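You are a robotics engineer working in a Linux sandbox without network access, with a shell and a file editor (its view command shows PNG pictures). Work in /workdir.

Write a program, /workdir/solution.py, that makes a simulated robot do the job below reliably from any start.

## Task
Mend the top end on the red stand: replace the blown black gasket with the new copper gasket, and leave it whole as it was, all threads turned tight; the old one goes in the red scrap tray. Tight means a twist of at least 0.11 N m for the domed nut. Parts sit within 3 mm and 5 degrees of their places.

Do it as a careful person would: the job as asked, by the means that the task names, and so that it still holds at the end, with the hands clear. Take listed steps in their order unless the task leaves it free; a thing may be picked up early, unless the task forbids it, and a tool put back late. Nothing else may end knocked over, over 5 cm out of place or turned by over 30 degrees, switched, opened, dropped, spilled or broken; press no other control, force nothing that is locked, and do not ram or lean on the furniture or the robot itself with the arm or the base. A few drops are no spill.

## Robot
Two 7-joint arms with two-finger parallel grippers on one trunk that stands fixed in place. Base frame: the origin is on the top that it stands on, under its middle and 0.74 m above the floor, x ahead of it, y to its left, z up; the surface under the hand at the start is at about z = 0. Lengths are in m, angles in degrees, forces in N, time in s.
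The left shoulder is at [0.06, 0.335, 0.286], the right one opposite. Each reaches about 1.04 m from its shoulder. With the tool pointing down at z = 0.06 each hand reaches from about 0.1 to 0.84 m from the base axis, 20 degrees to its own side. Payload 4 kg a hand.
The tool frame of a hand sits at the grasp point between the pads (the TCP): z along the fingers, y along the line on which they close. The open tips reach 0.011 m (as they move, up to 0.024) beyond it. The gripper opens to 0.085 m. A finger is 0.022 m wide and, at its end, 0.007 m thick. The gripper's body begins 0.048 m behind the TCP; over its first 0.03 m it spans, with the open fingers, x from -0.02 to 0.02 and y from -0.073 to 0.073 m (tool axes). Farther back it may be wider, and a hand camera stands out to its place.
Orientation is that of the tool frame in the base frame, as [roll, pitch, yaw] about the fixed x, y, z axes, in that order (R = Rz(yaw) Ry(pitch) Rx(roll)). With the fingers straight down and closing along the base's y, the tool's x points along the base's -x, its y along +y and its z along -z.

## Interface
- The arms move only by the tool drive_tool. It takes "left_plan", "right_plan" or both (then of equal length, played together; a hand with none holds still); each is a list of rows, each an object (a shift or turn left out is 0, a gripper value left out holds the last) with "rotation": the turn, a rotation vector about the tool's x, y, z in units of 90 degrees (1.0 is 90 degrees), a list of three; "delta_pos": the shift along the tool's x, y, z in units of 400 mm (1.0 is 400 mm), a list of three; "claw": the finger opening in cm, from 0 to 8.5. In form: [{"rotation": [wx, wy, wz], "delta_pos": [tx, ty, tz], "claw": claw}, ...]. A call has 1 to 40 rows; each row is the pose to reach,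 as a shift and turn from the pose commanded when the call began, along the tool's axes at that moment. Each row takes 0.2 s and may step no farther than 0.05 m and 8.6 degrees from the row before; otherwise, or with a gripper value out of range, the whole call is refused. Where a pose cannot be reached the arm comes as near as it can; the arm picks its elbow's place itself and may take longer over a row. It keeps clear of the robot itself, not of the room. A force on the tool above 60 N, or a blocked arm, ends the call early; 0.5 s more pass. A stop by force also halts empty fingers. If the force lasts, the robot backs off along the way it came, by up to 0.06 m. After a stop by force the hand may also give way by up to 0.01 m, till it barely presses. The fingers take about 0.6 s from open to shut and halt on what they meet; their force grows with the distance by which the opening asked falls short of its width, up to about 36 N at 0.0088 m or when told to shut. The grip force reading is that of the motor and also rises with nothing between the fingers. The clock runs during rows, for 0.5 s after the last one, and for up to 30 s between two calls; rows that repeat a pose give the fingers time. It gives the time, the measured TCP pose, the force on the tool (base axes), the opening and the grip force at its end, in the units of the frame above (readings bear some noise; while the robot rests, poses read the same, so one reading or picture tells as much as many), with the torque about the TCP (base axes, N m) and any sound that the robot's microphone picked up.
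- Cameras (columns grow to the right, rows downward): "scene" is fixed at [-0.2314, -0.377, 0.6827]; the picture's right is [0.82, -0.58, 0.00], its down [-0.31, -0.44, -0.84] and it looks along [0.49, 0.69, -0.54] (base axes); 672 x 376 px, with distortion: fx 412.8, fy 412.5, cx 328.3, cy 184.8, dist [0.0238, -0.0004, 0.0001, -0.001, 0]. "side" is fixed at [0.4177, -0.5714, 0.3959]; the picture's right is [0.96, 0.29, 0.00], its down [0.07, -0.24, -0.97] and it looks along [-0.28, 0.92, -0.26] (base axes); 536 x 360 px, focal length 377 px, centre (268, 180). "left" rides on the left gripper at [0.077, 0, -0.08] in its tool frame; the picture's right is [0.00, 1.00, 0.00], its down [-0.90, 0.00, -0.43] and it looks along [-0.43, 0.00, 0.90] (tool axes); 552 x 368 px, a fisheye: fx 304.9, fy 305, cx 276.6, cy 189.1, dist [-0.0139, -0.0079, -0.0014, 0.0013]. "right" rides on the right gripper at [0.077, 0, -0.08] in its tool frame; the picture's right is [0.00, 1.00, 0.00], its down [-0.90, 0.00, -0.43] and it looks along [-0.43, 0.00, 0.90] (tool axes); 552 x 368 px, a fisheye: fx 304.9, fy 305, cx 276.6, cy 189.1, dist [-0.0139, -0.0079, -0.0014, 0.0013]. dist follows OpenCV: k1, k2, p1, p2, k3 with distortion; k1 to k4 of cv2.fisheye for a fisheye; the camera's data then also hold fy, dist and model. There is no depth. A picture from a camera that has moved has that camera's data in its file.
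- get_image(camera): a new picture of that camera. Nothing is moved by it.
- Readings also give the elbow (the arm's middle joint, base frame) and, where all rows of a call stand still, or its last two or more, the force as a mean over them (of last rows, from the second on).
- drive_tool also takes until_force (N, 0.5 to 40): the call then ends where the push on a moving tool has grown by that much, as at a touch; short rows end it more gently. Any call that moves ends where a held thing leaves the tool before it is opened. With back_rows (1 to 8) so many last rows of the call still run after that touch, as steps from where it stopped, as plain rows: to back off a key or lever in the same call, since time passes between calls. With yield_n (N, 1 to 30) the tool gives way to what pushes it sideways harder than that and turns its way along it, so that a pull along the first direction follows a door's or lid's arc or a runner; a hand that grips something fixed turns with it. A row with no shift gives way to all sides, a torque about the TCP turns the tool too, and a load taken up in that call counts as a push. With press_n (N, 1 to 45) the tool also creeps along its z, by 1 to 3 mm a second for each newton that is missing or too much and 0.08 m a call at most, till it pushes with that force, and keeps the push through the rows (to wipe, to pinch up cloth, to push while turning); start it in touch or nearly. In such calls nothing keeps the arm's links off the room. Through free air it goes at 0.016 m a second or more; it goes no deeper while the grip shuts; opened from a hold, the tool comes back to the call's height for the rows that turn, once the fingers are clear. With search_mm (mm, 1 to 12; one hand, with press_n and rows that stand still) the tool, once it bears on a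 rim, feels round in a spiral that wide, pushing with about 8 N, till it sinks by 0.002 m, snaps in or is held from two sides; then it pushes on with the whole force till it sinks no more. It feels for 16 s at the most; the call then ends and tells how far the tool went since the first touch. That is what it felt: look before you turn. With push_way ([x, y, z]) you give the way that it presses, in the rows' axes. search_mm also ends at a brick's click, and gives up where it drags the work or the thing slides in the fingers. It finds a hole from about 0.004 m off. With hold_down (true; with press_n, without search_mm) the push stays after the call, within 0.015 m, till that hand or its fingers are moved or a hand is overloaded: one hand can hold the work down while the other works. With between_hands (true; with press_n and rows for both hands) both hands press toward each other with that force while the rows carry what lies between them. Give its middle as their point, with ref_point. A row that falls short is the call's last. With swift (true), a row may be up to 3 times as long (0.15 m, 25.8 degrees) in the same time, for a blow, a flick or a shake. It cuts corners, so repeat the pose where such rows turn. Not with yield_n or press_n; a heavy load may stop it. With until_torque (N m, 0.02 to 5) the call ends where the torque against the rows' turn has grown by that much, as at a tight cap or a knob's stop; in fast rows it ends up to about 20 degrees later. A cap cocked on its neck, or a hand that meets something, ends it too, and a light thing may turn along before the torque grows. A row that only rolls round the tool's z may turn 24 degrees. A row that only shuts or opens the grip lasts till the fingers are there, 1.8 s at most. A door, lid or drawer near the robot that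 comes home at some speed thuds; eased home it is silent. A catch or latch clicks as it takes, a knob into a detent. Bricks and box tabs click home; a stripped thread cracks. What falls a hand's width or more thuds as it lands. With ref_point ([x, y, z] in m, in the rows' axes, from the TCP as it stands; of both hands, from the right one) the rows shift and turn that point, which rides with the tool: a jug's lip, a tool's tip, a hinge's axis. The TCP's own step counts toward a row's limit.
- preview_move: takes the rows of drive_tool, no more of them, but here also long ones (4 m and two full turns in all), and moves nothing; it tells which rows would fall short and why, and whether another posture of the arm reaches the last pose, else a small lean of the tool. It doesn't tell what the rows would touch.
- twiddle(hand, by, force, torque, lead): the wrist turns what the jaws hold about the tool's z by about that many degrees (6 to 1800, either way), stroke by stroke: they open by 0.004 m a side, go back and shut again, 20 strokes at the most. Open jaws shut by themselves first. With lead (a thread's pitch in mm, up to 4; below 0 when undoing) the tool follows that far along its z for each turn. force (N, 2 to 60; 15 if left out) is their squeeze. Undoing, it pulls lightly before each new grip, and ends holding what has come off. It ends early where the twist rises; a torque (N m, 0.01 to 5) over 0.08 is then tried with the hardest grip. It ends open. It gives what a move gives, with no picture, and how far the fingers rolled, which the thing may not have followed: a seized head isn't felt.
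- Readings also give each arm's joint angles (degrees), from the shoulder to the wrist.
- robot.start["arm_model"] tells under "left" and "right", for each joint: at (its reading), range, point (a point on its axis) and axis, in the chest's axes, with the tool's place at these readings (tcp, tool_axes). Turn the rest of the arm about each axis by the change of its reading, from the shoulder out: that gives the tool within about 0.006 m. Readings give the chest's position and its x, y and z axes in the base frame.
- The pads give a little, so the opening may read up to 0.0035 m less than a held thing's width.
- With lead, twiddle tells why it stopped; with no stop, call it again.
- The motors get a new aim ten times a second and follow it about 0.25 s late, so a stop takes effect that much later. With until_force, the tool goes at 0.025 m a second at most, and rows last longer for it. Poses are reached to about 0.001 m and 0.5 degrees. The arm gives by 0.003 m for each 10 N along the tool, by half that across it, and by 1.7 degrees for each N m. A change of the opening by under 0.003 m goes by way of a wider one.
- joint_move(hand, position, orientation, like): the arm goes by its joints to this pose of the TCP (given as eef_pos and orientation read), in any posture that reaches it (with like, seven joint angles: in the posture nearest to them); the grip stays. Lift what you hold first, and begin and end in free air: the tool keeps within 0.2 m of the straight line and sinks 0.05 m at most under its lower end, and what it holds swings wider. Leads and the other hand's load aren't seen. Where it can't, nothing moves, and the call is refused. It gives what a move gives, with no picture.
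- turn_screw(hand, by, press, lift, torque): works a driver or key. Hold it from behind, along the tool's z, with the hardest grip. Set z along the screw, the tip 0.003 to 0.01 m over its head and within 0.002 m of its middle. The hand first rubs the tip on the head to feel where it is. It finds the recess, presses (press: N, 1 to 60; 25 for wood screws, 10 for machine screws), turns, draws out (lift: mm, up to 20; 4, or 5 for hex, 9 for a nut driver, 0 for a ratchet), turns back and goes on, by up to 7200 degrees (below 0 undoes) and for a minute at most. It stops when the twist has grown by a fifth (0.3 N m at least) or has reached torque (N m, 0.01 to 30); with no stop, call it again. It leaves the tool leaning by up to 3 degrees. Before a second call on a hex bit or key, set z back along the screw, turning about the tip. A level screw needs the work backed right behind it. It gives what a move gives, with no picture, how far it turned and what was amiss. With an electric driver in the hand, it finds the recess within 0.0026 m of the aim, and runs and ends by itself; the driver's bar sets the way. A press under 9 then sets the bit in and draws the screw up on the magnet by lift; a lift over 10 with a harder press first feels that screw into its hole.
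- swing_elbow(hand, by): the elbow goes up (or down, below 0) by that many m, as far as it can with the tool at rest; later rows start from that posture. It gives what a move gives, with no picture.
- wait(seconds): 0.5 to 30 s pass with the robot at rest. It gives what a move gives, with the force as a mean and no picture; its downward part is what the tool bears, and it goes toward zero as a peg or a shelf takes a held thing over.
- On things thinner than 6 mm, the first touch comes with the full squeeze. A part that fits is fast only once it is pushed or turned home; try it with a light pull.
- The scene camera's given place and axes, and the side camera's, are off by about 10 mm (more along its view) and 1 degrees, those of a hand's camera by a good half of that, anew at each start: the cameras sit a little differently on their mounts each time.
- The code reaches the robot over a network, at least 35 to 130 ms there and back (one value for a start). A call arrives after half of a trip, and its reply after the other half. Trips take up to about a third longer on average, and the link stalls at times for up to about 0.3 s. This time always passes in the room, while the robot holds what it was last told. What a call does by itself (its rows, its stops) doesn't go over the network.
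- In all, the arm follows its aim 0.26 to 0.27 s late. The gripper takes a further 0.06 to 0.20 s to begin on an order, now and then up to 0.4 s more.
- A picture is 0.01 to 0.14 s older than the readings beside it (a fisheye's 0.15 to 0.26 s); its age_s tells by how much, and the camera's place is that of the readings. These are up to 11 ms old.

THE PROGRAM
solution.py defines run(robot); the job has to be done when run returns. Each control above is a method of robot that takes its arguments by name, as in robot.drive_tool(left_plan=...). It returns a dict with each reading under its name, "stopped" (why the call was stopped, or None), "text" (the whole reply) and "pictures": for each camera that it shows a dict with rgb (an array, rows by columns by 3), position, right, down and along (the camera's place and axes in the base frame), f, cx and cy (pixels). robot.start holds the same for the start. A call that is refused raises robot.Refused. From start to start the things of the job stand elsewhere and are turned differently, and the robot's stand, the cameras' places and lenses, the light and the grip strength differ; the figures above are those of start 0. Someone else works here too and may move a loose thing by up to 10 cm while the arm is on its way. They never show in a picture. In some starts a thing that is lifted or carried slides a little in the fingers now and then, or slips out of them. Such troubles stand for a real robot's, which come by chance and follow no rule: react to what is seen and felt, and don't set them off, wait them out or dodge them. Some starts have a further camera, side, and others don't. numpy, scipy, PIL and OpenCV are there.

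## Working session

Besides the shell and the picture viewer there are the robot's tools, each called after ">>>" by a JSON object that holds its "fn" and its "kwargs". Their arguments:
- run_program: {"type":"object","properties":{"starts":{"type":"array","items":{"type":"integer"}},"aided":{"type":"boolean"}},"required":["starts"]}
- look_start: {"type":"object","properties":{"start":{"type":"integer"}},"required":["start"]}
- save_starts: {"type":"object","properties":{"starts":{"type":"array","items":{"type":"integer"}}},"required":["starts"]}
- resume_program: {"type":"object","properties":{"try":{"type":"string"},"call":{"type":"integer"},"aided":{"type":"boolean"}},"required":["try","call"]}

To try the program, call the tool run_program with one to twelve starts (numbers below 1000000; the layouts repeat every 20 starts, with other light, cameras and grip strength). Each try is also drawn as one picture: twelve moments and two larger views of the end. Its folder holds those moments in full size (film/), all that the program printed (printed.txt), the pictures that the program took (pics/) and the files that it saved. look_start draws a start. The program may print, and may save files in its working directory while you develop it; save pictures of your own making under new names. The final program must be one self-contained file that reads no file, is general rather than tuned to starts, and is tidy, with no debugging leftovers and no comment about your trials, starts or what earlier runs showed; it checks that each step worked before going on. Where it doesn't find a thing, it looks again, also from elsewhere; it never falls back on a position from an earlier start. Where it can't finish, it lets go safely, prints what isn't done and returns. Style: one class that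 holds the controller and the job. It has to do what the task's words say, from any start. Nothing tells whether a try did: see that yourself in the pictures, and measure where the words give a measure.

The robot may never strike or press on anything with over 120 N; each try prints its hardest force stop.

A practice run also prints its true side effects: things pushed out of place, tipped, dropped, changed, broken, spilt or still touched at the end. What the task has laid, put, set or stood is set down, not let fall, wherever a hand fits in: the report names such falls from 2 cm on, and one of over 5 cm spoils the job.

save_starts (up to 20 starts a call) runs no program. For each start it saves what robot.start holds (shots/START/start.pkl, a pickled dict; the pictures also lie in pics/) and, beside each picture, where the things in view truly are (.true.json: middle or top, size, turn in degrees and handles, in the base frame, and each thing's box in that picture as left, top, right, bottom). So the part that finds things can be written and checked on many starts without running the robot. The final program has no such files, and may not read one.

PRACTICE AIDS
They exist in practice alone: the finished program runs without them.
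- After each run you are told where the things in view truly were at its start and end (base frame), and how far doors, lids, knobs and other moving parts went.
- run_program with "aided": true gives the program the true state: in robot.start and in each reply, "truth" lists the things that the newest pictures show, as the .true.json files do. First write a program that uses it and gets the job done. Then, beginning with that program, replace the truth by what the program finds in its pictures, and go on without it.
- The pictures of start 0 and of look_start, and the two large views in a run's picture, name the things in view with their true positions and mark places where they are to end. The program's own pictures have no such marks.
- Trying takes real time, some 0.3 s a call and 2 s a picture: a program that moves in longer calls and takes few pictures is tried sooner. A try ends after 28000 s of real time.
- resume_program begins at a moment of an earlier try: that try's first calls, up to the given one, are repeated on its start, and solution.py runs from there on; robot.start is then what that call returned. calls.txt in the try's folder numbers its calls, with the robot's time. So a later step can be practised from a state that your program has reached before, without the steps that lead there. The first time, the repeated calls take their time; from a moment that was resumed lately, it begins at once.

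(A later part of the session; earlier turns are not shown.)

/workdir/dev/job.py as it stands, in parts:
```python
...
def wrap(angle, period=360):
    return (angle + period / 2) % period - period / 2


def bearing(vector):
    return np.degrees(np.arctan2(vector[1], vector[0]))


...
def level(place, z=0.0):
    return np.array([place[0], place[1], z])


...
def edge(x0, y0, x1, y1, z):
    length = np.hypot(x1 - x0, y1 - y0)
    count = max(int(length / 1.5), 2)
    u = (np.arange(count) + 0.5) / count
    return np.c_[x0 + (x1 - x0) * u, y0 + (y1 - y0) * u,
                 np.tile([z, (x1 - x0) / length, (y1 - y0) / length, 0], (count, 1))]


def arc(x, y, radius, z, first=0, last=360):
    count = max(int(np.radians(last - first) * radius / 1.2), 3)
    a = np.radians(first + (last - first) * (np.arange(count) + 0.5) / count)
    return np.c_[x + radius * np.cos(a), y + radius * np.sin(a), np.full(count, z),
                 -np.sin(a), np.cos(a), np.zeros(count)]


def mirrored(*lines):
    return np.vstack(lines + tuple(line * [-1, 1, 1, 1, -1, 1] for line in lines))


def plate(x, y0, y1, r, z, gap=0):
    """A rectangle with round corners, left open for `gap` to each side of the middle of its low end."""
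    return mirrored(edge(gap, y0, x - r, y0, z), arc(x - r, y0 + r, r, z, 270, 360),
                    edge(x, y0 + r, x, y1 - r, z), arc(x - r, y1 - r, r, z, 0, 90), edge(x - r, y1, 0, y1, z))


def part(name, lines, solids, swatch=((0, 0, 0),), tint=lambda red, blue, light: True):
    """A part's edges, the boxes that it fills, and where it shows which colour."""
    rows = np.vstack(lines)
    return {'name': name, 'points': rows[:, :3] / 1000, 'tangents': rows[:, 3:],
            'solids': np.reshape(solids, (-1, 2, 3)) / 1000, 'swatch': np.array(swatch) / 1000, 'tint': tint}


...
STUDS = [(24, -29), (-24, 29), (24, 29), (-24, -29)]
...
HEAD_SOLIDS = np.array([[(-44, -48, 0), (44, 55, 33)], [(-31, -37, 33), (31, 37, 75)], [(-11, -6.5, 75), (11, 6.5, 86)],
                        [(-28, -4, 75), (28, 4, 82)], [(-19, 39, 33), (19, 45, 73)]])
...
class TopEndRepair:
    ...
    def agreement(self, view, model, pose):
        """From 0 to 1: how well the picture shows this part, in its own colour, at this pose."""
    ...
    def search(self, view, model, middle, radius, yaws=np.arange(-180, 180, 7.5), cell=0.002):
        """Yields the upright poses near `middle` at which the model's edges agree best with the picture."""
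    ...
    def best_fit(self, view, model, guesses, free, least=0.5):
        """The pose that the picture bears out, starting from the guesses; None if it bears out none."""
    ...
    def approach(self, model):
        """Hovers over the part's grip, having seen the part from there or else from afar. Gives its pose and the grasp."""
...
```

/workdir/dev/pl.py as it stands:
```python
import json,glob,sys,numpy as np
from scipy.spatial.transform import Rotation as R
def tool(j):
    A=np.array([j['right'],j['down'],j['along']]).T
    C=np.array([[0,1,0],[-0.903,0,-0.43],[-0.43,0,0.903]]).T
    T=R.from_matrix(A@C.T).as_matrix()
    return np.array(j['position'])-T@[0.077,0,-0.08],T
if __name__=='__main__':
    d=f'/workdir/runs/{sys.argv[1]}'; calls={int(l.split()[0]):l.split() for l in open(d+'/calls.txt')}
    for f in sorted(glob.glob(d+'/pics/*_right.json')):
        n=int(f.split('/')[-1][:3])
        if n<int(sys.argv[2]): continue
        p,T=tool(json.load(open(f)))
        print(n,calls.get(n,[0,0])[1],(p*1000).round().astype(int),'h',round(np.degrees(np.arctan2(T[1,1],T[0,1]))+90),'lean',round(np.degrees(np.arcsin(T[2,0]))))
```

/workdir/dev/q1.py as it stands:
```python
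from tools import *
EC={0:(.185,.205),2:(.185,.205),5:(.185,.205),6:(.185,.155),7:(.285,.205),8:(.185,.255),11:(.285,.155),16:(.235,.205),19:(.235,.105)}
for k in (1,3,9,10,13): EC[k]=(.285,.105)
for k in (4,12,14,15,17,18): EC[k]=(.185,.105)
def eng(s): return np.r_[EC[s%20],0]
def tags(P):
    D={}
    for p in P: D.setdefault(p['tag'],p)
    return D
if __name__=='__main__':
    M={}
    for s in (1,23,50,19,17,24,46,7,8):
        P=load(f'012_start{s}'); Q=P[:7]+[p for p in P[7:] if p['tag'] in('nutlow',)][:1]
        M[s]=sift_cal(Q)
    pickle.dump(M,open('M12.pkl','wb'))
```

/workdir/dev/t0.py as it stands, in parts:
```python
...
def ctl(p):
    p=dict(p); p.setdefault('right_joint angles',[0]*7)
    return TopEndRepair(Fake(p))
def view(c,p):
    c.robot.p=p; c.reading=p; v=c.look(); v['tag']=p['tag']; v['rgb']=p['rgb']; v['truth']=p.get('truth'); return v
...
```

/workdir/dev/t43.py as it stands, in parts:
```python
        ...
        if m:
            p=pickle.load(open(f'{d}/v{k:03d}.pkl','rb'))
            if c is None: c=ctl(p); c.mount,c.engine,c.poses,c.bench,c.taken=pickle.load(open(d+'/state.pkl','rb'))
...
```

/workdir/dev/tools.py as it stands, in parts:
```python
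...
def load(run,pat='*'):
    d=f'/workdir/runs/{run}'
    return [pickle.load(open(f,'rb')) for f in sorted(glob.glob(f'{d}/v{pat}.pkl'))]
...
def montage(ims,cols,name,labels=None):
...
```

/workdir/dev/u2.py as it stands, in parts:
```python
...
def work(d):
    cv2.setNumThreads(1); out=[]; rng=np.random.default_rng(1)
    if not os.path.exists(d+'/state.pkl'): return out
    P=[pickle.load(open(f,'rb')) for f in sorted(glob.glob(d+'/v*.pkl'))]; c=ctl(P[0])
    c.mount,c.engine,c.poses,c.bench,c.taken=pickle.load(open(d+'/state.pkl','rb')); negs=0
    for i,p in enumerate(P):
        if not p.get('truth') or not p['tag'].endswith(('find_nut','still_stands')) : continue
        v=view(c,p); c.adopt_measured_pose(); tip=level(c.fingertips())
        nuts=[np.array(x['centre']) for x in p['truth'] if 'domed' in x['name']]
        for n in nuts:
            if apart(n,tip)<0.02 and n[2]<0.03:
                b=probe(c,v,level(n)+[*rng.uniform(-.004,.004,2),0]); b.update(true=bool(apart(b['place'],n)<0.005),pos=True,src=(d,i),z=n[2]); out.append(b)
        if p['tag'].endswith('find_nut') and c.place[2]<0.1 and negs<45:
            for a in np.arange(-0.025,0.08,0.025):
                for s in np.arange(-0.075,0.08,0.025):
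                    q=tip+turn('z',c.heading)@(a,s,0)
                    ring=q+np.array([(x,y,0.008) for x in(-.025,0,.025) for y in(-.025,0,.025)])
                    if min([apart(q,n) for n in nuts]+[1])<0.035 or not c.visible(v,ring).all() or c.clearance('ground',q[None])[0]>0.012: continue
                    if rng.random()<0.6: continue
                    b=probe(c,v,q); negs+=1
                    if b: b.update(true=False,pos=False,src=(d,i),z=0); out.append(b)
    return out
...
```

View /workdir/runs/035_start146/film.png

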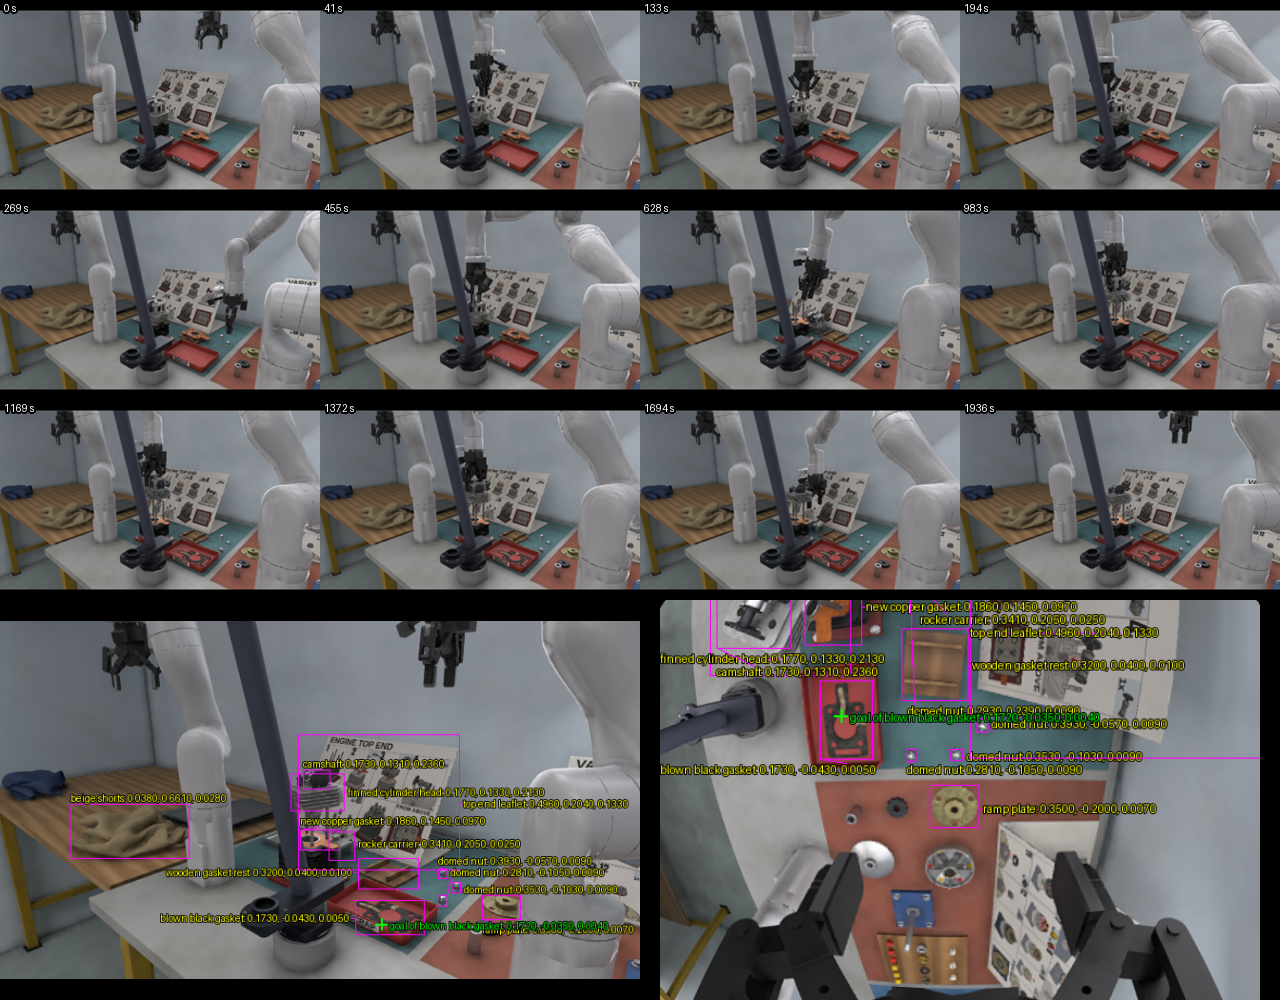

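```bash
cd /workdir; f=runs/035_start146/log.txt; n=$(grep -n "^#320" $f | head -1 | cut -d: -f1); sed -n "$((n)),$((n+75))p" $f | sed -E 's/ J\[.*//; s/STOP stopped in row ([0-9]+).*/STOP \1/' | cut -c1-200; cat dev/tools.py | head -40
```

```text
#320 715.8 feel<lower_onto_studs n24 [187.2,156.8,243.2] h90.9 F[0.3,0.7,-8.6] M[0.02,-0.04,-0.04] o65.5 g32.0 {'until_force': 8.5} STOP 4
#321 733.0 lower_onto_studs<put_on_head n3 [189.7,153.9,243.5] h88.6 F[-0.7,1.5,-6.0] M[-0.04,0.02,-0.01] o65.5 g31.6 {'press_n': 5,'search_mm': 4}  
#322 734.2 feel<lower_onto_studs n24 [190.0,153.4,243.6] h88.6 F[-0.1,-1.2,-7.3] M[-0.01,-0.02,0.0] o65.5 g32.0 {'until_force': 8} STOP 3
   PIC 36 lower_onto_studs.see_held
  = see_held() -> True [188.0,151.8,183.1]/[0.3,0.7,-4.1] rel [-1.6,-1.7,60.5]/[-179.6,-0.5,92.7]
#324 736.9 lower_onto_studs<put_on_head n2 [187.5,155.6,245.3] h92.8 F[-1.1,-1.6,-9.5] M[-0.03,0.0,0.02] o65.5 g31.6   
#325 738.2 feel<lower_onto_studs n25 [188.3,156.0,243.7] h92.8 F[-1.7,-0.8,-7.3] M[-0.05,-0.02,-0.01] o65.5 g31.7 {'until_force': 9.0} STOP 3
   PIC 37 lower_onto_studs.see_held
  = see_held() -> True [186.1,154.0,183.0]/[0.1,0.8,-0.1] rel [-1.6,-2.1,60.8]/[-179.6,-0.6,92.9]
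#327 740.8 lower_onto_studs<put_on_head n2 [188.1,155.9,244.8] h92.8 F[0.8,0.3,-9.3] M[-0.01,0.02,0.02] o65.5 g31.6   
#328 742.1 feel<lower_onto_studs n24 [188.1,156.2,243.6] h92.8 F[-1.0,-0.9,-6.5] M[-0.04,-0.04,0.02] o65.5 g31.4 {'until_force': 9.5} STOP 3
#329 759.2 lower_onto_studs<put_on_head n3 [191.0,158.1,243.8] h92.7 F[0.7,0.1,-4.9] M[0.07,-0.04,0.02] o65.1 g30.6 {'press_n': 5,'search_mm': 4}  
#330 760.4 feel<lower_onto_studs n24 [190.7,158.0,243.8] h92.8 F[0.0,0.8,-6.4] M[-0.05,0.03,0.03] o65.1 g30.8 {'until_force': 8} STOP 3
   PIC 38 lower_onto_studs.see_held
  = see_held() -> True [187.9,156.2,183.0]/[0.2,0.5,-2.3] rel [-1.7,-3.0,60.8]/[-179.8,-0.6,95.1]
#332 763.0 lower_onto_studs<put_on_head n2 [188.0,156.6,245.3] h95.3 F[0.1,-0.4,-9.8] M[-0.01,0.0,0.0] o65.1 g30.5   
#333 764.3 feel<lower_onto_studs n25 [188.1,156.8,243.8] h95.3 F[-0.3,0.3,-7.1] M[-0.06,-0.08,0.0] o65.1 g29.9 {'until_force': 10.0} STOP 4
   PIC 39 lower_onto_studs.see_held
  = see_held() -> True [185.7,154.9,183.0]/[0.3,0.5,0.1] rel [-1.4,-2.7,60.8]/[-179.5,-0.6,95.2]
#335 766.9 lower_onto_studs<put_on_head n2 [188.0,156.5,245.5] h95.8 F[-0.2,1.0,-9.8] M[0.0,0.0,0.0] o65.1 g30.5   
#336 768.3 feel<lower_onto_studs n24 [188.5,156.0,243.9] h95.9 F[-0.5,-0.9,-8.9] M[0.0,0.01,0.0] o65.1 g30.6 {'until_force': 10.5} STOP 4
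#337 785.5 lower_onto_studs<put_on_head n3 [186.7,156.9,244.2] h96.7 F[-0.8,0.0,-5.3] M[0.08,-0.06,-0.05] o63.7 g28.6 {'press_n': 5,'search_mm': 4}  
#338 786.6 feel<lower_onto_studs n24 [186.9,157.1,244.2] h95.7 F[0.4,0.1,-7.7] M[0.03,0.02,-0.01] o63.7 g28.5 {'until_force': 8} STOP 2
   PIC 40 lower_onto_studs.see_held
  = see_held() -> True [184.1,154.7,183.1]/[0.4,0.5,0.7] rel [-1.6,-3.1,61.1]/[-179.3,-0.6,95.0]
#340 789.3 lower_onto_studs<put_on_head n2 [187.8,156.7,246.6] h93.9 F[-0.2,-1.1,-8.3] M[-0.01,-0.01,0.0] o63.7 g29.0   
#341 790.6 feel<lower_onto_studs n25 [188.5,156.5,244.1] h94.0 F[-0.1,-0.8,-6.7] M[0.04,-0.02,-0.02] o63.7 g28.7 {'until_force': 11.0} STOP 4
   PIC 41 lower_onto_studs.see_held
  = see_held() -> True [185.7,154.2,182.9]/[0.3,0.6,-1.1] rel [-1.3,-2.9,61.2]/[-179.0,-0.6,95.1]
#343 793.2 lower_onto_studs<put_on_head n2 [187.8,157.3,246.0] h94.0 F[0.7,-0.2,-9.7] M[0.02,-0.02,-0.01] o63.7 g29.1   
#344 794.6 feel<lower_onto_studs n24 [188.7,157.6,244.1] h94.1 F[0.2,0.0,-8.0] M[0.03,0.03,0.04] o63.7 g28.6 {'until_force': 11.5} STOP 4
#345 811.6 lower_onto_studs<put_on_head n3 [189.2,155.5,244.3] h94.3 F[-0.5,0.2,-6.8] M[0.05,-0.05,-0.01] o63.7 g27.9 {'press_n': 5,'search_mm': 4}  
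#346 812.8 feel<lower_onto_studs n24 [189.1,154.8,244.3] h93.9 F[-0.2,-0.6,-8.1] M[-0.05,-0.07,-0.04] o63.7 g28.4 {'until_force': 8} STOP 3
   PIC 42 lower_onto_studs.see_held
  = see_held() -> True [186.4,152.4,182.9]/[0.3,0.4,-1.3] rel [-1.6,-3.0,61.4]/[-179.2,-0.6,95.2]
#348 815.6 lower_onto_studs<put_on_head n2 [188.1,157.4,245.5] h94.8 F[0.1,-0.1,-9.7] M[-0.01,0.01,-0.04] o63.7 g28.0   
#349 817.0 feel<lower_onto_studs n24 [187.9,157.1,244.3] h94.8 F[-0.5,-0.9,-7.9] M[0.03,0.01,0.02] o63.7 g27.9 {'until_force': 12.0} STOP 4
   PIC 43 lower_onto_studs.see_held
  = see_held() -> True [185.0,154.9,183.2]/[0.3,0.5,-0.4] rel [-1.3,-3.2,61.2]/[-179.1,-0.6,95.2]
#351 819.6 lower_onto_studs<put_on_head n2 [188.0,157.6,246.7] h94.8 F[-0.1,-0.6,-9.6] M[0.0,-0.01,0.0] o63.7 g27.9   
#352 821.0 feel<lower_onto_studs n25 [188.5,158.0,244.6] h94.8 F[-0.1,-0.7,-8.9] M[0.02,-0.05,0.02] o63.7 g28.4 {'until_force': 12.5} STOP 4
#353 838.3 lower_onto_studs<put_on_head n3 [189.8,159.2,244.4] h92.6 F[0.4,1.6,-5.8] M[0.08,0.06,-0.03] o63.7 g27.8 {'press_n': 5,'search_mm': 4}  
#354 839.4 feel<lower_onto_studs n24 [189.6,158.5,244.4] h93.5 F[0.5,-0.8,-7.4] M[0.02,0.05,0.0] o63.7 g27.4 {'until_force': 8} STOP 2
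  = lower_onto_studs([185.3,154.2,97.0]/[0.0,0.0,0.2] 0.065 8) -> False 
#355 840.9 put_on_head<attempt n4 [189.5,159.0,259.2] h93.5 F[-0.1,0.4,-10.1] M[0.03,-0.01,0.02] o63.7 g27.0   
  = choose_spot([185.3,154.2,0.0] dict (92.602) 0) -> ([335.3,160.2,61.1] 92.602 0) 
#358 846.2 travel<set_down n22 [334.9,162.2,89.9] h93.5 F[-0.3,0.2,-10.0] M[0.01,-0.02,0.0] o63.7 g27.5   
#359 847.0 settle<travel n1 [335.7,161.5,90.9] h93.0 F[0.6,0.5,-9.3] M[-0.03,-0.02,0.0] o63.7 g28.0   
#360 847.9 settle<travel n1 [334.7,159.1,91.3] h93.0 F[0.5,0.1,-10.2] M[-0.03,0.0,-0.01] o63.7 g27.2   
#361 850.7 feel<set_down n12 [335.6,159.9,62.7] h93.0 F[0.6,0.9,-8.2] M[0.04,0.02,-0.01] o63.7 g28.1 {'until_force': 8} STOP 10
#362 851.9 grip<release n2 [334.7,159.8,63.2] h93.0 F[0.7,0.1,0.3] M[-0.02,-0.01,-0.01] o78.5 g0.1   
  = set_down(head [185.3,154.2,0.0] dict (92.602) 0 8) -> True 
#366 854.1 travel<approach n6 [332.5,159.6,146.6] h88.2 F[-0.1,-0.5,-0.2] M[0.02,0.01,0.0] o78.5 g0.1   
#367 854.9 settle<travel n1 [332.7,159.7,145.0] h87.7 F[0.1,-0.2,0.4] M[0.03,0.0,0.02] o78.5 g0.0   
#368 855.8 settle<travel n1 [332.6,159.7,146.1] h87.7 F[0.0,0.1,-0.5] M[-0.02,-0.04,0.02] o78.5 g0.1   
   PIC 44 put_on_head.approach
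  = spot(head [332.7,158.3,1.5] 0.030) -> [333.5,156.6,0.2]/[0.0,0.0,-3.5] 
  = approach(head) -> ([333.5,156.6,0.2]/[0.0,0.0,-3.5] ([333.6,158.6,59.7] 86.538 0)) 
#371 857.1 take<put_on_head n1 [333.5,159.4,146.2] h86.4 F[-0.2,0.3,-0.4] M[-0.02,-0.02,-0.01] o78.5 g0.0   
#372 857.9 settle<take n1 [333.1,157.8,146.3] h86.4 F[0.2,0.4,0.5] M[0.0,0.01,0.02] o78.5 g0.0   
#373 858.8 settle<take n1 [333.3,158.9,145.1] h86.9 F[0.1,-0.4,0.0] M[0.0,0.03,0.03] o78.5 g0.1   
#374 864.0 feel<take n23 [333.6,159.4,59.8] h86.9 F[-0.2,0.7,0.1] M[-0.05,0.01,0.0] o78.5 g0.0 {'until_force': 8.5}  
#375 865.5 grip<take n2 [334.0,159.2,60.1] h87.0 F[0.8,-0.5,3.0] M[-0.01,0.09,0.19] o65.2 g32.6   
#376 866.9 feel<take n4 [334.1,158.5,71.9] h86.9 F[0.4,0.2,-9.4] M[0.0,0.01,0.01] o65.2 g33.4 {'until_force': 25}  
   PIC 45 take.see_held
  = see_held() -> True [331.3,156.5,11.9]/[0.2,-0.0,-4.2] rel [-2.1,-2.7,60.0]/[-179.8,0.0,91.1]
  = take(head [333.5,156.6,0.2]/[0.0,0.0,-3.5] ([333.6,158.6,59.7] 86.538 0)) -> True 
#380 873.6 travel<lower_onto_studs n22 [187.9,155.4,261.2] h91.8 F[0.1,0.0,-10.0] M[-0.01,-0.02,0.03] o65.2 g32.5   
#381 874.5 settle<travel n1 [188.0,157.4,260.6] h91.3 F[-0.1,0.3,-10.0] M[-0.02,-0.01,-0.01] o65.2 g32.1   
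#382 875.4 settle<travel n1 [189.1,156.4,261.7] h91.3 F[0.2,0.2,-10.4] M[0.0,-0.03,0.0] o65.2 g32.2   
   PIC 46 lower_onto_studs.see_held
  = see_held() -> True [186.2,154.9,202.2]/[0.1,0.2,0.2] rel [-1.3,-2.8,59.5]/[-179.8,0.0,91.1]
#384 878.0 lower_onto_studs<put_on_head n2 [188.9,155.9,258.0] h91.3 F[-0.4,0.2,-9.3] M[-0.01,0.0,-0.01] o65.2 g32.7   
#385 878.8 settle<lower_onto_studs n1 [187.8,155.4,259.1] h91.3 F[-0.6,0.1,-10.2] M[-0.03,-0.03,0.02] o65.2 g32.1   
#386 880.8 feel<lower_onto_studs n28 [188.2,156.0,242.2] h91.3 F[-0.1,0.5,-7.9] M[-0.02,-0.04,-0.02] o65.2 g32.7 {'until_force': 8.0} STOP 7
   PIC 47 lower_onto_studs.see_held
import pickle,glob,sys,os
import numpy as np, cv2
from scipy.spatial.transform import Rotation as Rot
def load(run,pat='*'):
    d=f'/workdir/runs/{run}'
    return [pickle.load(open(f,'rb')) for f in sorted(glob.glob(f'{d}/v{pat}.pkl'))]
def cam_axes(p):
    return np.array([p['right'],p['down'],p['along']],float).T
def project(p,X,C=None,A=None):
    C=np.array(p['position']) if C is None else C
    A=cam_axes(p) if A is None else A
    v=(np.atleast_2d(X)-C)@A
    if p.get('model')=='fisheye':
        r=np.hypot(v[:,0],v[:,1]); th=np.arctan2(r,v[:,2]); k=p['dist']
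        td=th*(1+k[0]*th**2+k[1]*th**4+k[2]*th**6+k[3]*th**8)
        s=td/np.maximum(r,1e-12)
        return np.c_[p['f']*v[:,0]*s+p['cx'],p['fy']*v[:,1]*s+p['cy']]
    x=v[:,0]/v[:,2];y=v[:,1]/v[:,2]
    if p.get('model')=='radial':
        k=p['dist'];r2=x*x+y*y;g=1+k[0]*r2+k[1]*r2*r2+k[4]*r2**3
        x,y=x*g+2*k[2]*x*y+k[3]*(r2+2*x*x),y*g+k[2]*(r2+2*y*y)+2*k[3]*x*y
    return np.c_[p['f']*x+p['cx'],p.get('fy',p['f'])*y+p['cy']]
def crop(p,X,half=100,zoom=3,gamma=1.0):
    u,v=project(p,X)[0]
    M=np.array([[zoom,0,-(u-half)*zoom],[0,zoom,-(v-half)*zoom]],float)
    im=cv2.warpAffine(p['rgb'],M,(int(2*half*zoom),int(2*half*zoom)),flags=cv2.INTER_CUBIC)
    return (255*(im/255.)**gamma).astype(np.uint8)
def montage(ims,cols,name,labels=None):
    h=max(i.shape[0] for i in ims);w=max(i.shape[1] for i in ims)
    rows=(len(ims)+cols-1)//cols
    W=np.zeros((rows*h,cols*w,3),np.uint8)
    for k,i in enumerate(ims):
        if i.ndim==2: i=np.dstack([i]*3)
        i=np.ascontiguousarray(i)
        if labels: 
            i=i.copy(); cv2.putText(i,str(labels[k]),(3,14),0,0.5,(255,255,0),1,cv2.LINE_AA)
        W[(k//cols)*h:(k//cols)*h+i.shape[0],(k%cols)*w:(k%cols)*w+i.shape[1]]=i
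    cv2.imwrite(f'/workdir/pics/{name}.png',W[:,:,::-1])
from scipy.optimize import least_squares
def rays_cam(p,uv):
```

```bash
cd /workdir/dev; python -c "
from tools import *
P=load('035_start146')
ids=[26,27,29,32,33,44]
montage([cv2.resize(P[i]['rgb'][30:330,100:450],None,fx=1.3,fy=1.3,interpolation=cv2.INTER_CUBIC) for i in ids],3,'a',ids)
"
```

```text
(no output)
```

View /workdir/pics/a.png

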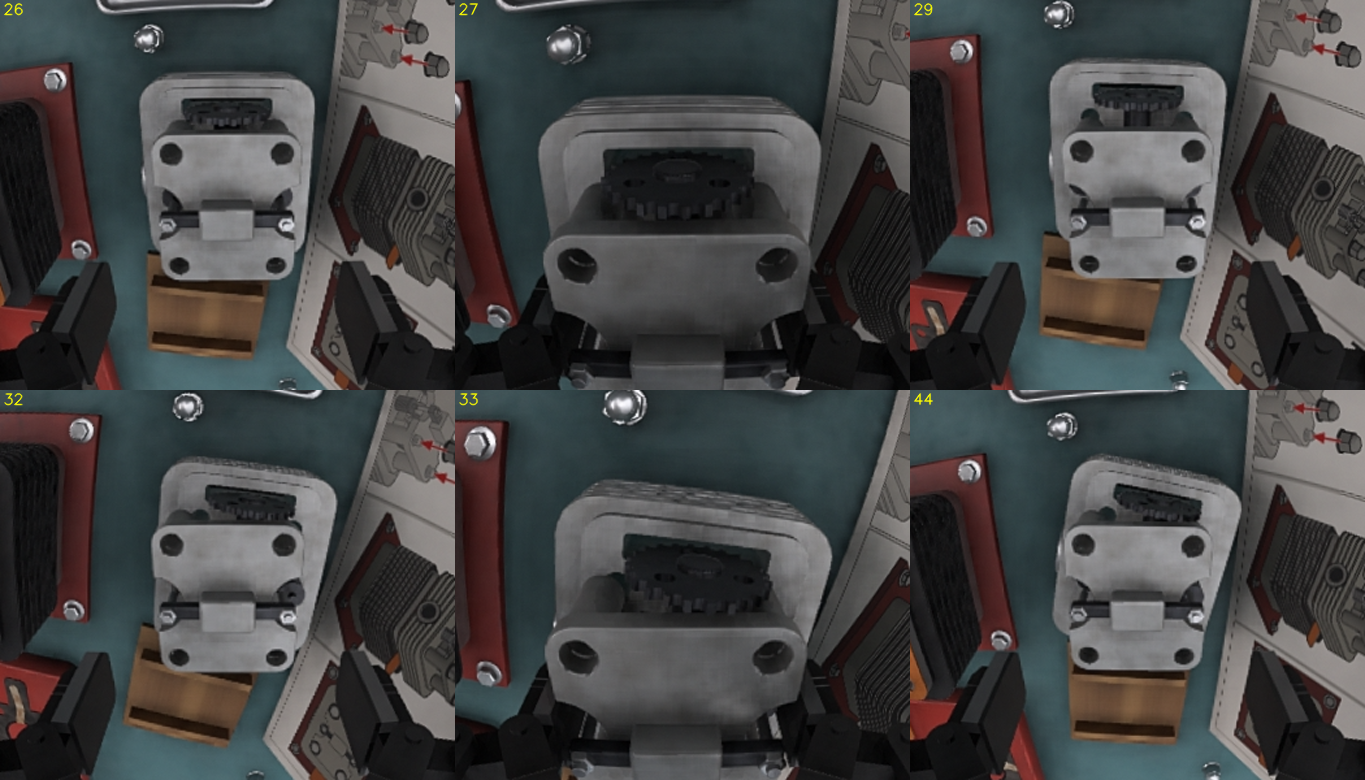

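```bash
cd /workdir/dev; cat rb.py; cat x6.py; cat x9.py; ls ../shots | head -3; python - <<'E'
import json,glob
f=sorted(glob.glob('/workdir/shots/*/pics/*scene*.true.json'))[:1] or sorted(glob.glob('/workdir/shots/*/*scene*.true.json'))[:1]
d=json.load(open(f[0]))
for t in (d if isinstance(d,list) else d.get('things',d)):
    s=json.dumps(t)
    if any(k in s for k in ('carrier','camshaft','cylinder head')): print(s[:500])
E
```

```text
from t0 import *
from pl import tool as cam_tool
from tools import montage, crop, fixed
from PIL import Image
def cload(run):
    out=[]
    for f in sorted(glob.glob(f'/workdir/runs/{run}/pics/*_right.json'))[1:]:
        j=json.load(open(f)); p,T=cam_tool(j)
        j.update(rgb=np.array(Image.open(f[:-5]+'.png').convert('RGB')),right_eef_pos=p,right_orientation=Rotation.from_matrix(T).as_euler('xyz',degrees=True),
                 right_opening=0.085 if p[2]>0.28 else 0.03,tag=f.split('/')[-1][:3]); j['right_joint angles']=[0]*7
        out.append(j)
    return out
def rebuild(run):
    P=cload(run); c=ctl(P[0]); it=iter(P[1:6])
    def look_from(hands):
        p=next(it); c.robot.p=c.reading=p; c.adopt_measured_pose(); return c.look()
    c.look_from=look_from; c.stow_left_arm=lambda s:None
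    assert c.measure_engine(view(c,P[0]))
    del c.look_from, c.stow_left_arm
    return c,P
if __name__=='__main__':
    c,P=rebuild('030_start164'); print(c.engine[0],c.mount)
    N={p['tag']:p for p in P}
    pairs=[(view(c,N[k]),b) for k,b in zip('422 426 430 434 438 442'.split(),c.overviews)]
    print([ (x*1000).round().tolist() for x in c.changes(pairs,0,0.13)])
    place=np.array([0.176,0.279,0])
    print([(round(h[1]),h[2]) for h in c.nut_grasps(place,[])])
    for k in '411 450 480 494 529 535 567 574 580 587 602 609'.split():
        p=N[k]; v=view(c,p); c.adopt_measured_pose(); near=level(c.fingertips()+tool_axes(c.heading,c.lean)[:,2]*0.0)
        print(k,near.round(3),c.see_nut(v,near,0.3))
    montage([N[k]['rgb'] for k in '411 426 450 480 494 529'.split()],2,'a','411 426 450 480 494 529'.split())

class Dropper(TopEndRepair):
    drops, rng = {}, None
    def drive(self, way, **options):
        name = self.held[0]['name'] if self.held else None
        if name and not options and len(way) > 8 and self.drops.get(name, 0) > 0 and self.rng.random() < (0.5 if name == 'old gasket' else 1):
            k = int(self.rng.integers(2, len(way) - 1)); self.drops[name] -= 1; wide = self.opening() + 0.012
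            super().drive(way[:k] + [(*w[:3], wide) for w in way[k:k + 2]])
            print('DROP', name, k, len(way), fmt(self.held_pose()), 'engine', fmt(self.engine[0]), file=LOG)
            super().drive([(*self.here(), 0.0)] * 3); self.reading = {**self.reading, "stopped": "left the tool"}
            return False
        return super().drive(way, **options)
def run(robot):
    spy = Spy(robot); c = Dropper(spy); c.rng = np.random.default_rng(int(robot.start['pictures']['right']['rgb'].sum()) % 100000)
    try:
        c.survey(); c.take_off_nuts(); c.take_off_head()
        c.drops = {'old gasket': 2}; c.scrap_old_gasket(); print('old ok', c.drops)
        c.drops = {'new gasket': 2}; c.put_on_new_gasket(); print('new ok')
        c.drops = {'head': 2}; c.put_on_head(); print('head ok')
    except Exception as e:
        print(repr(e)); print('FAIL', repr(e), file=LOG); print(traceback.format_exc(), file=LOG); c.give_up()

def run(robot):
    c = TopEndRepair(robot)
    r = robot.start
    print({k: r[k] for k in r if k.startswith(('right_', 'left_j', 'left_el', 'left_eef'))})
    print(c.here())
    def tell(name, corners):
        legs = [c.line(a, b) for a, b in zip(corners, corners[1:])]
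        skip = sum(map(len, legs)) // (41 - len(legs)) + 1
        way = [p for leg in legs for p in leg[::-skip][::-1]]
        t = robot.preview_move(right_plan=c.rows(way))
        n = c.reach(way)
        print(name, n, len(way), way[min(n, len(way) - 1)][:3], str(t.get('right hand would fall short'))[:420])
    here = c.here()
    rise = c.way_up(here, 0.24)
    print(rise)
    tell('rise', rise)
    tell('straight', [here, (level(here[0], 0.24), here[1], here[2])])
    goal = (np.array([0.33, 0.2, 0.24]), here[1], 0)
    tell('out', [here, (level(here[0], 0.15), here[1], here[2]), goal])
    tell('rise+', rise + [goal])
    tell('rise+2', rise + [(goal[0], 60, 0)])
    tell('rise+3', rise + [(np.array([0.25, 0.3, 0.24]), 0, 0), (np.array([0.25, 0.3, 0.03]), 0, 0)])
0
1
10
{"name": "finned cylinder head", "centre": [0.184, 0.208, 0.129], "size": [0.107, 0.094, 0.063], "yaw": -90.0, "tilt": 0, "foot_top_z": [0.097, 0.161], "box": [313, 203, 370, 241]}
{"name": "camshaft", "centre": [0.185, 0.215, 0.151], "size": [0.072, 0.04, 0.04], "yaw": -90.0, "tilt": 0, "foot_top_z": [0.131, 0.172], "box": [328, 188, 353, 216]}
{"name": "rocker carrier", "centre": [0.185, 0.205, 0.162], "size": [0.076, 0.066, 0.049], "yaw": -90.0, "tilt": 0, "foot_top_z": [0.137, 0.186], "box": [321, 186, 364, 223]}
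```

```bash
cd /workdir/dev; cat t0.py; grep -n "DROP head" ../runs/02[4-8]*/log.txt | cut -c1-150; grep -n "left the tool" ../runs/0{22,23,29,31,35}*/log.txt | sed -E 's/ h.*//' | cut -c1-140
```

```text
from q1 import *
import job, time, json
from job import *
class Fake:
    class Refused(Exception): pass
    def __init__(s,p): s.start=p; s.p=p
    def get_image(s,camera): return {'pictures':{'right':s.p}}
    def preview_move(s,**k): return {}
def ctl(p):
    p=dict(p); p.setdefault('right_joint angles',[0]*7)
    return TopEndRepair(Fake(p))
def view(c,p):
    c.robot.p=p; c.reading=p; v=c.look(); v['tag']=p['tag']; v['rgb']=p['rgb']; v['truth']=p.get('truth'); return v
def things(s):
    T={}
    for f in glob.glob(f'/workdir/shots/{s%20}/pics/*.true.json'):
        for x in json.load(open(f))['things']: T[x['name']]=x
    return T
def tr(v,name):
    for x in v['truth'] or []:
        if x['name']==name: return x
def over(c,v,model,pose,half=130,zoom=2.5):
    seen,px,n=c.outline(v,model,pose); u,w=c.project(v,pose[0][None])[0]
    M=np.array([[zoom,0,-(u-half)*zoom],[0,zoom,-(w-half)*zoom]],float)
    im=cv2.warpAffine(v['rgb'],M,(int(2*half*zoom),)*2,flags=cv2.INTER_CUBIC); im=(255*(im/255.)**0.7).astype(np.uint8)
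    for p in px: cv2.circle(im,tuple(np.rint(M@[*p,1]).astype(int)),1,(0,255,0),-1)
    return im
if __name__=='__main__':
    P=load('012_start1'); print([p['tag'] for p in P]); print(P[0].keys())
    for r in sorted(glob.glob('/workdir/runs/008*')): print(r,[p['tag'] for p in load(os.path.basename(r))][:9])
    print(things(1))
../runs/024_start121/log.txt:362:DROP head 4 24 [158.2,106.7,134.8]/[0.1,-0.1,-0.4] engine [286.3,105.4,0.0]
../runs/024_start121/log.txt:366:DROP head 5 9 [157.1,104.2,197.5]/[0.1,-0.1,-0.4] engine [286.3,105.4,0.0]
../runs/024_start122/log.txt:325:DROP head 8 26 [-19.7,143.5,200.0]/[0.3,0.1,-0.3] engine [184.6,206.0,0.0]
../runs/024_start122/log.txt:350:DROP head 20 26 [181.1,205.0,203.1]/[0.3,0.1,0.5] engine [184.6,206.0,0.0]
../runs/024_start127/log.txt:311:DROP head 13 26 [154.5,157.1,202.2]/[0.0,-0.0,0.3] engine [283.8,205.5,0.0]
../runs/024_start127/log.txt:335:DROP head 15 24 [240.5,187.6,202.6]/[-0.8,0.2,0.3] engine [283.8,205.5,0.0]
../runs/024_start133/log.txt:491:DROP head 20 23 [285.4,104.7,197.8]/[0.0,0.1,0.1] engine [285.3,104.3,0.0]
../runs/024_start136/log.txt:262:DROP head 10 23 [367.7,204.7,203.7]/[0.2,0.1,-0.0] engine [235.6,205.4,0.0]
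../runs/024_start136/log.txt:288:DROP head 9 23 [368.2,202.8,201.4]/[1.7,0.1,0.5] engine [235.6,205.4,0.0]
../runs/028_start122/log.txt:300:DROP head 10 26 [-21.5,139.7,203.4]/[0.2,0.5,0.0] engine [184.4,206.1,0.0]
../runs/028_start122/log.txt:303:DROP head 7 23 [90.7,93.5,202.7]/[-0.1,0.1,0.0] engine [184.4,206.1,0.0]
../runs/028_start124/log.txt:337:DROP head 3 23 [322.5,103.5,108.2]/[-0.2,-0.2,0.3] engine [185.6,105.5,0.0]
../runs/028_start124/log.txt:340:DROP head 6 23 [320.3,104.0,202.1]/[-0.2,-0.2,0.2] engine [185.6,105.5,0.0]
../runs/028_start126/log.txt:312:DROP head 6 23 [315.1,160.5,178.9]/[0.1,0.1,-0.1] engine [185.6,154.5,0.0]
../runs/028_start126/log.txt:315:DROP head 16 20 [184.0,154.2,204.9]/[0.1,-0.0,0.3] engine [185.6,154.5,0.0]
../runs/028_start127/log.txt:286:DROP head 11 26 [111.5,141.3,202.3]/[0.0,-0.0,0.2] engine [283.7,205.5,0.0]
../runs/028_start127/log.txt:289:DROP head 8 20 [219.0,149.3,202.6]/[0.0,0.1,0.2] engine [283.7,205.5,0.0]
../runs/028_start128/log.txt:353:DROP head 13 23 [251.7,255.7,201.5]/[-0.2,0.1,-0.1] engine [184.4,254.0,0.0]
../runs/028_start128/log.txt:356:DROP head 5 17 [277.9,227.7,200.8]/[-0.2,0.1,-0.1] engine [184.4,254.0,0.0]
../runs/028_start131/log.txt:263:DROP head 13 23 [351.8,153.8,203.7]/[-0.0,-0.1,-0.3] engine [284.9,155.0,0.0]
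../runs/028_start131/log.txt:266:DROP head 11 13 [285.3,156.3,197.1]/[-0.0,-0.1,-0.3] engine [284.9,155.0,0.0]
../runs/028_start133/log.txt:323:DROP head 2 23 [155.1,101.4,84.1]/[-0.3,0.0,0.2] engine [285.2,104.4,0.0]
../runs/028_start133/log.txt:326:DROP head 6 24 [154.9,101.1,201.8]/[-0.6,0.1,0.2] engine [285.2,104.4,0.0]
../runs/028_start137/log.txt:349:DROP head 18 23 [187.3,106.1,203.7]/[0.1,-0.3,-0.1] engine [185.8,105.0,0.0]
../runs/028_start137/log.txt:360:DROP head 7 22 [304.2,101.0,192.1]/[-0.9,0.4,-0.2] engine [185.8,105.0,0.0]
../runs/022_start126/log.txt:242:#229 599.8 travel<lower_onto_studs n26 [313.9,-35.0,177.4]
../runs/022_start130/log.txt:291:#280 674.4 travel<lower_onto_studs n23 [417.5,105.7,243.5]
../runs/022_start130/log.txt:393:#382 855.1 travel<measure_stroke n40 [210.3,195.2,239.2]
../runs/022_start130/log.txt:410:#399 878.8 travel<set_down n39 [193.6,218.1,241.0]
../runs/023_start134/log.txt:76:#79 251.8 travel<set_down n20 [57.9,188.8,180.9]
../runs/023_start134/log.txt:96:#96 277.2 travel<set_down n22 [55.1,188.5,64.3]
../runs/023_start146/log.txt:229:#216 602.4 travel<lower_onto_studs n26 [310.2,-35.8,236.5]
../runs/029_start150/log.txt:235:#221 583.5 travel<lower_onto_studs n29 [413.3,-164.0,180.6]
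../runs/029_start154/log.txt:109:#108 371.5 travel<set_down n32 [288.5,170.7,241.1]
../runs/029_start154/log.txt:310:#301 717.0 travel<lower_onto_studs n26 [-17.5,143.5,262.5]
../runs/031_start164/log.txt:501:#377 890.3 travel<measure_stroke n31 [222.4,226.5,226.9]
../runs/035_start146/log.txt:263:#258 646.8 travel<lower_onto_studs n23 [338.5,162.4,238.9]
../runs/035_start146/log.txt:287:#284 672.8 travel<lower_onto_studs n23 [343.7,153.3,211.2]
../runs/035_start164/log.txt:235:#229 577.5 travel<lower_onto_studs n27 [315.5,-113.0,165.6]
../runs/035_start170/log.txt:165:#163 512.8 feel<leave_gasket n16 [283.5,107.4,217.0]
```

```bash
cd /workdir/dev; cat > w1.py <<'E'
from t0 import *
from tools import montage
import re,sys
BODY_LINES = np.vstack([plate(45.9, -50, 57, 14, 36.5), mirrored(edge(0, 47, 22.7, 47, 40), edge(22.7, 39, 22.7, 47, 40))])
CARRIER_LINES = np.vstack([plate(11.7, -7, 7, 1, 86.5), mirrored(edge(0, 38, 26, 38, 76),
             edge(0, -38, 26, -38, 76), edge(32.8, 15, 32.8, 31, 76), edge(32.8, -31, 32.8, -15, 76),
             arc(33, 0, 13.7, 76, 95, 150), arc(33, 0, 13.7, 76, 210, 265))])
BODY=part('body',[BODY_LINES],HEAD_SOLIDS); CARRIER=part('carrier',[CARRIER_LINES,*(arc(x,y,5,76) for x,y in STUDS)],HEAD_SOLIDS[1:4])
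def cases(run):
    L=open(f'/workdir/runs/{run}/log.txt').read().split('\n'); out=[]
    for i,l in enumerate(L):
        m=re.match(r'   PIC (\d+) (put_on_head|take_off_head).approach',l)
        if m and i+2<len(L) and '= approach(head)' in L[i+2]+L[i+1]:
            l2=L[i+2] if '= approach(head)' in L[i+2] else L[i+1]
            n=re.search(r'-> \(\[([^\]]*)\]/\[([^\]]*)\]',l2)
            p=np.array(eval(n.group(1)))/1000; e=eval(n.group(2))
            if p[2]<0.01: out.append((int(m.group(1)),(p,Rotation.from_euler('xyz',e,degrees=True).as_matrix()),m.group(2)))
    return out
if __name__=='__main__':
  ims=[];lab=[]
  for d in sorted(sum([glob.glob(f'/workdir/runs/{r}*') for r in sys.argv[1:]],[])):
    run=os.path.basename(d)
    if not os.path.exists(d+'/state.pkl'): continue
    st=pickle.load(open(d+'/state.pkl','rb'))
    for k,pose,tag in cases(run)[:5]:
        p=pickle.load(open(f'{d}/v{k:03d}.pkl','rb')); c=ctl(p); c.mount,c.engine=st[0],st[1]; v=view(c,p)
        yaws=bearing(pose[1][:,0])+np.arange(-21,22,3)
        R=[c.best_fit(v,m,c.search(v,m,level(pose[0]),0.016,yaws,0.001),'xyZ',0.3) for m in (BODY,CARRIER)]
        if None in [r and 1 for r in R]: print(run,k,'none',[r is None for r in R]); continue
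        b,cr=R; dd=(cr[0]-b[0])@b[1]*1000; dy=wrap(bearing(cr[1][:,0])-bearing(b[1][:,0]))
        print(run,k,tag[:6],'d',dd[:2].round(1),'yaw %.1f'%dy,'agr %.2f %.2f'%(c.agreement(v,BODY,b),c.agreement(v,CARRIER,cr)),'z %.1f'%(pose[0][2]*1000))
E
python w1.py 035 034 2>&1 | tail -60
```

```text
034_start173 13 take_o d [-0.1  0. ] yaw -0.1 agr 0.89 0.88 z 0.0
034_start173 26 put_on d [-0.1  0.1] yaw 0.0 agr 0.88 0.87 z 0.1
034_start174 13 take_o d [0.2 0.2] yaw -0.0 agr 0.91 0.93 z -0.4
034_start174 26 put_on d [0.2 0. ] yaw -0.0 agr 0.92 0.93 z -0.2
034_start175 13 take_o d [-0.1 -0.2] yaw -0.0 agr 0.84 0.90 z 0.4
034_start175 27 put_on d [-0.2 -0. ] yaw -0.0 agr 0.87 0.90 z 0.0
034_start176 13 take_o d [0.2 0.5] yaw -0.0 agr 0.91 0.90 z -0.6
034_start176 26 put_on d [0.2 0.4] yaw -0.0 agr 0.91 0.90 z -0.6
034_start177 13 take_o d [0.2 0.4] yaw 0.1 agr 0.92 0.92 z -0.4
034_start177 26 put_on d [0.1 0.5] yaw 0.2 agr 0.93 0.88 z -0.4
034_start178 15 take_o d [0. 0.] yaw 0.3 agr 0.92 0.93 z -0.1
034_start178 28 put_on d [0.1 0.1] yaw 0.3 agr 0.92 0.92 z -0.1
034_start179 13 take_o d [0.6 0.4] yaw 0.2 agr 0.92 0.92 z -0.7
034_start179 37 put_on d [0.6 0.5] yaw 0.2 agr 0.90 0.91 z -1.0
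034_start180 13 take_o d [1.  0.4] yaw 0.2 agr 0.91 0.93 z -0.7
034_start180 26 put_on d [0.7 0.6] yaw 0.1 agr 0.90 0.93 z -1.0
034_start181 13 take_o d [0.2 0.3] yaw 0.1 agr 0.85 0.88 z -0.3
034_start181 28 put_on d [0.1 0.2] yaw 0.1 agr 0.81 0.89 z -0.1
034_start182 13 take_o d [0.  0.4] yaw 0.1 agr 0.78 0.89 z -1.0
034_start182 26 put_on d [-0.1  0.2] yaw 0.0 agr 0.82 0.89 z -0.7
034_start183 13 take_o d [0.3 0.2] yaw 0.1 agr 0.84 0.90 z -0.2
034_start183 26 put_on d [0.3 0.3] yaw 0.1 agr 0.83 0.90 z -0.6
034_start184 13 take_o d [0.  0.3] yaw -0.1 agr 0.91 0.91 z -0.2
034_start184 26 put_on d [-0.   0.3] yaw -0.0 agr 0.91 0.90 z -0.3
035_start126 13 take_o d [-0.2  0.2] yaw -0.1 agr 0.92 0.88 z -0.2
035_start126 26 put_on d [-0.1  0.3] yaw -0.1 agr 0.91 0.88 z -0.2
035_start130 13 take_o d [0.2 0.4] yaw 0.0 agr 0.91 0.88 z -0.6
035_start130 26 put_on d [0.  0.3] yaw -0.1 agr 0.90 0.89 z -0.7
035_start134 13 take_o d [-0.2 -0.3] yaw 0.0 agr 0.93 0.91 z 0.7
035_start134 26 put_on d [-0.1  0. ] yaw -0.0 agr 0.92 0.90 z -0.1
035_start146 13 take_o d [-0.1 -0.1] yaw -0.0 agr 0.92 0.90 z 0.2
035_start146 26 put_on d [-0.1  0.2] yaw -0.1 agr 0.93 0.90 z -0.3
035_start146 29 put_on d [ 1.1 -6.1] yaw 1.8 agr 0.92 0.92 z 1.8
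035_start146 32 put_on d [-6.4 -0.4] yaw 6.8 agr 0.86 0.93 z 0.4
035_start146 44 put_on d [-2.1 -0.7] yaw 10.6 agr 0.88 0.91 z 0.2
035_start150 13 take_o d [ 0.3 -0.6] yaw -0.1 agr 0.84 0.86 z 0.8
035_start150 26 put_on d [ 0.3 -0.5] yaw 0.0 agr 0.84 0.86 z 0.5
035_start154 13 take_o d [0.9 0. ] yaw -0.0 agr 0.87 0.87 z -0.0
035_start154 26 put_on d [0.8 0.1] yaw -0.0 agr 0.84 0.89 z -0.1
035_start164 13 take_o d [0.5 0.7] yaw 0.3 agr 0.93 0.93 z -0.8
035_start164 29 put_on d [0.5 0.6] yaw 0.2 agr 0.93 0.91 z -0.8
035_start165 13 take_o d [0.3 0.8] yaw 0.0 agr 0.91 0.92 z -1.0
035_start165 26 put_on d [0.3 0.8] yaw -0.1 agr 0.89 0.93 z -0.6
035_start168 13 take_o d [0.2 0.1] yaw -0.0 agr 0.92 0.91 z 0.1
035_start168 26 put_on d [0.1 0.1] yaw -0.1 agr 0.89 0.94 z 0.1
035_start170 18 take_o d [ 0.3 -0.1] yaw -0.1 agr 0.91 0.91 z 0.1
035_start170 31 put_on d [ 0.3 -0.1] yaw -0.3 agr 0.91 0.91 z 0.3
```

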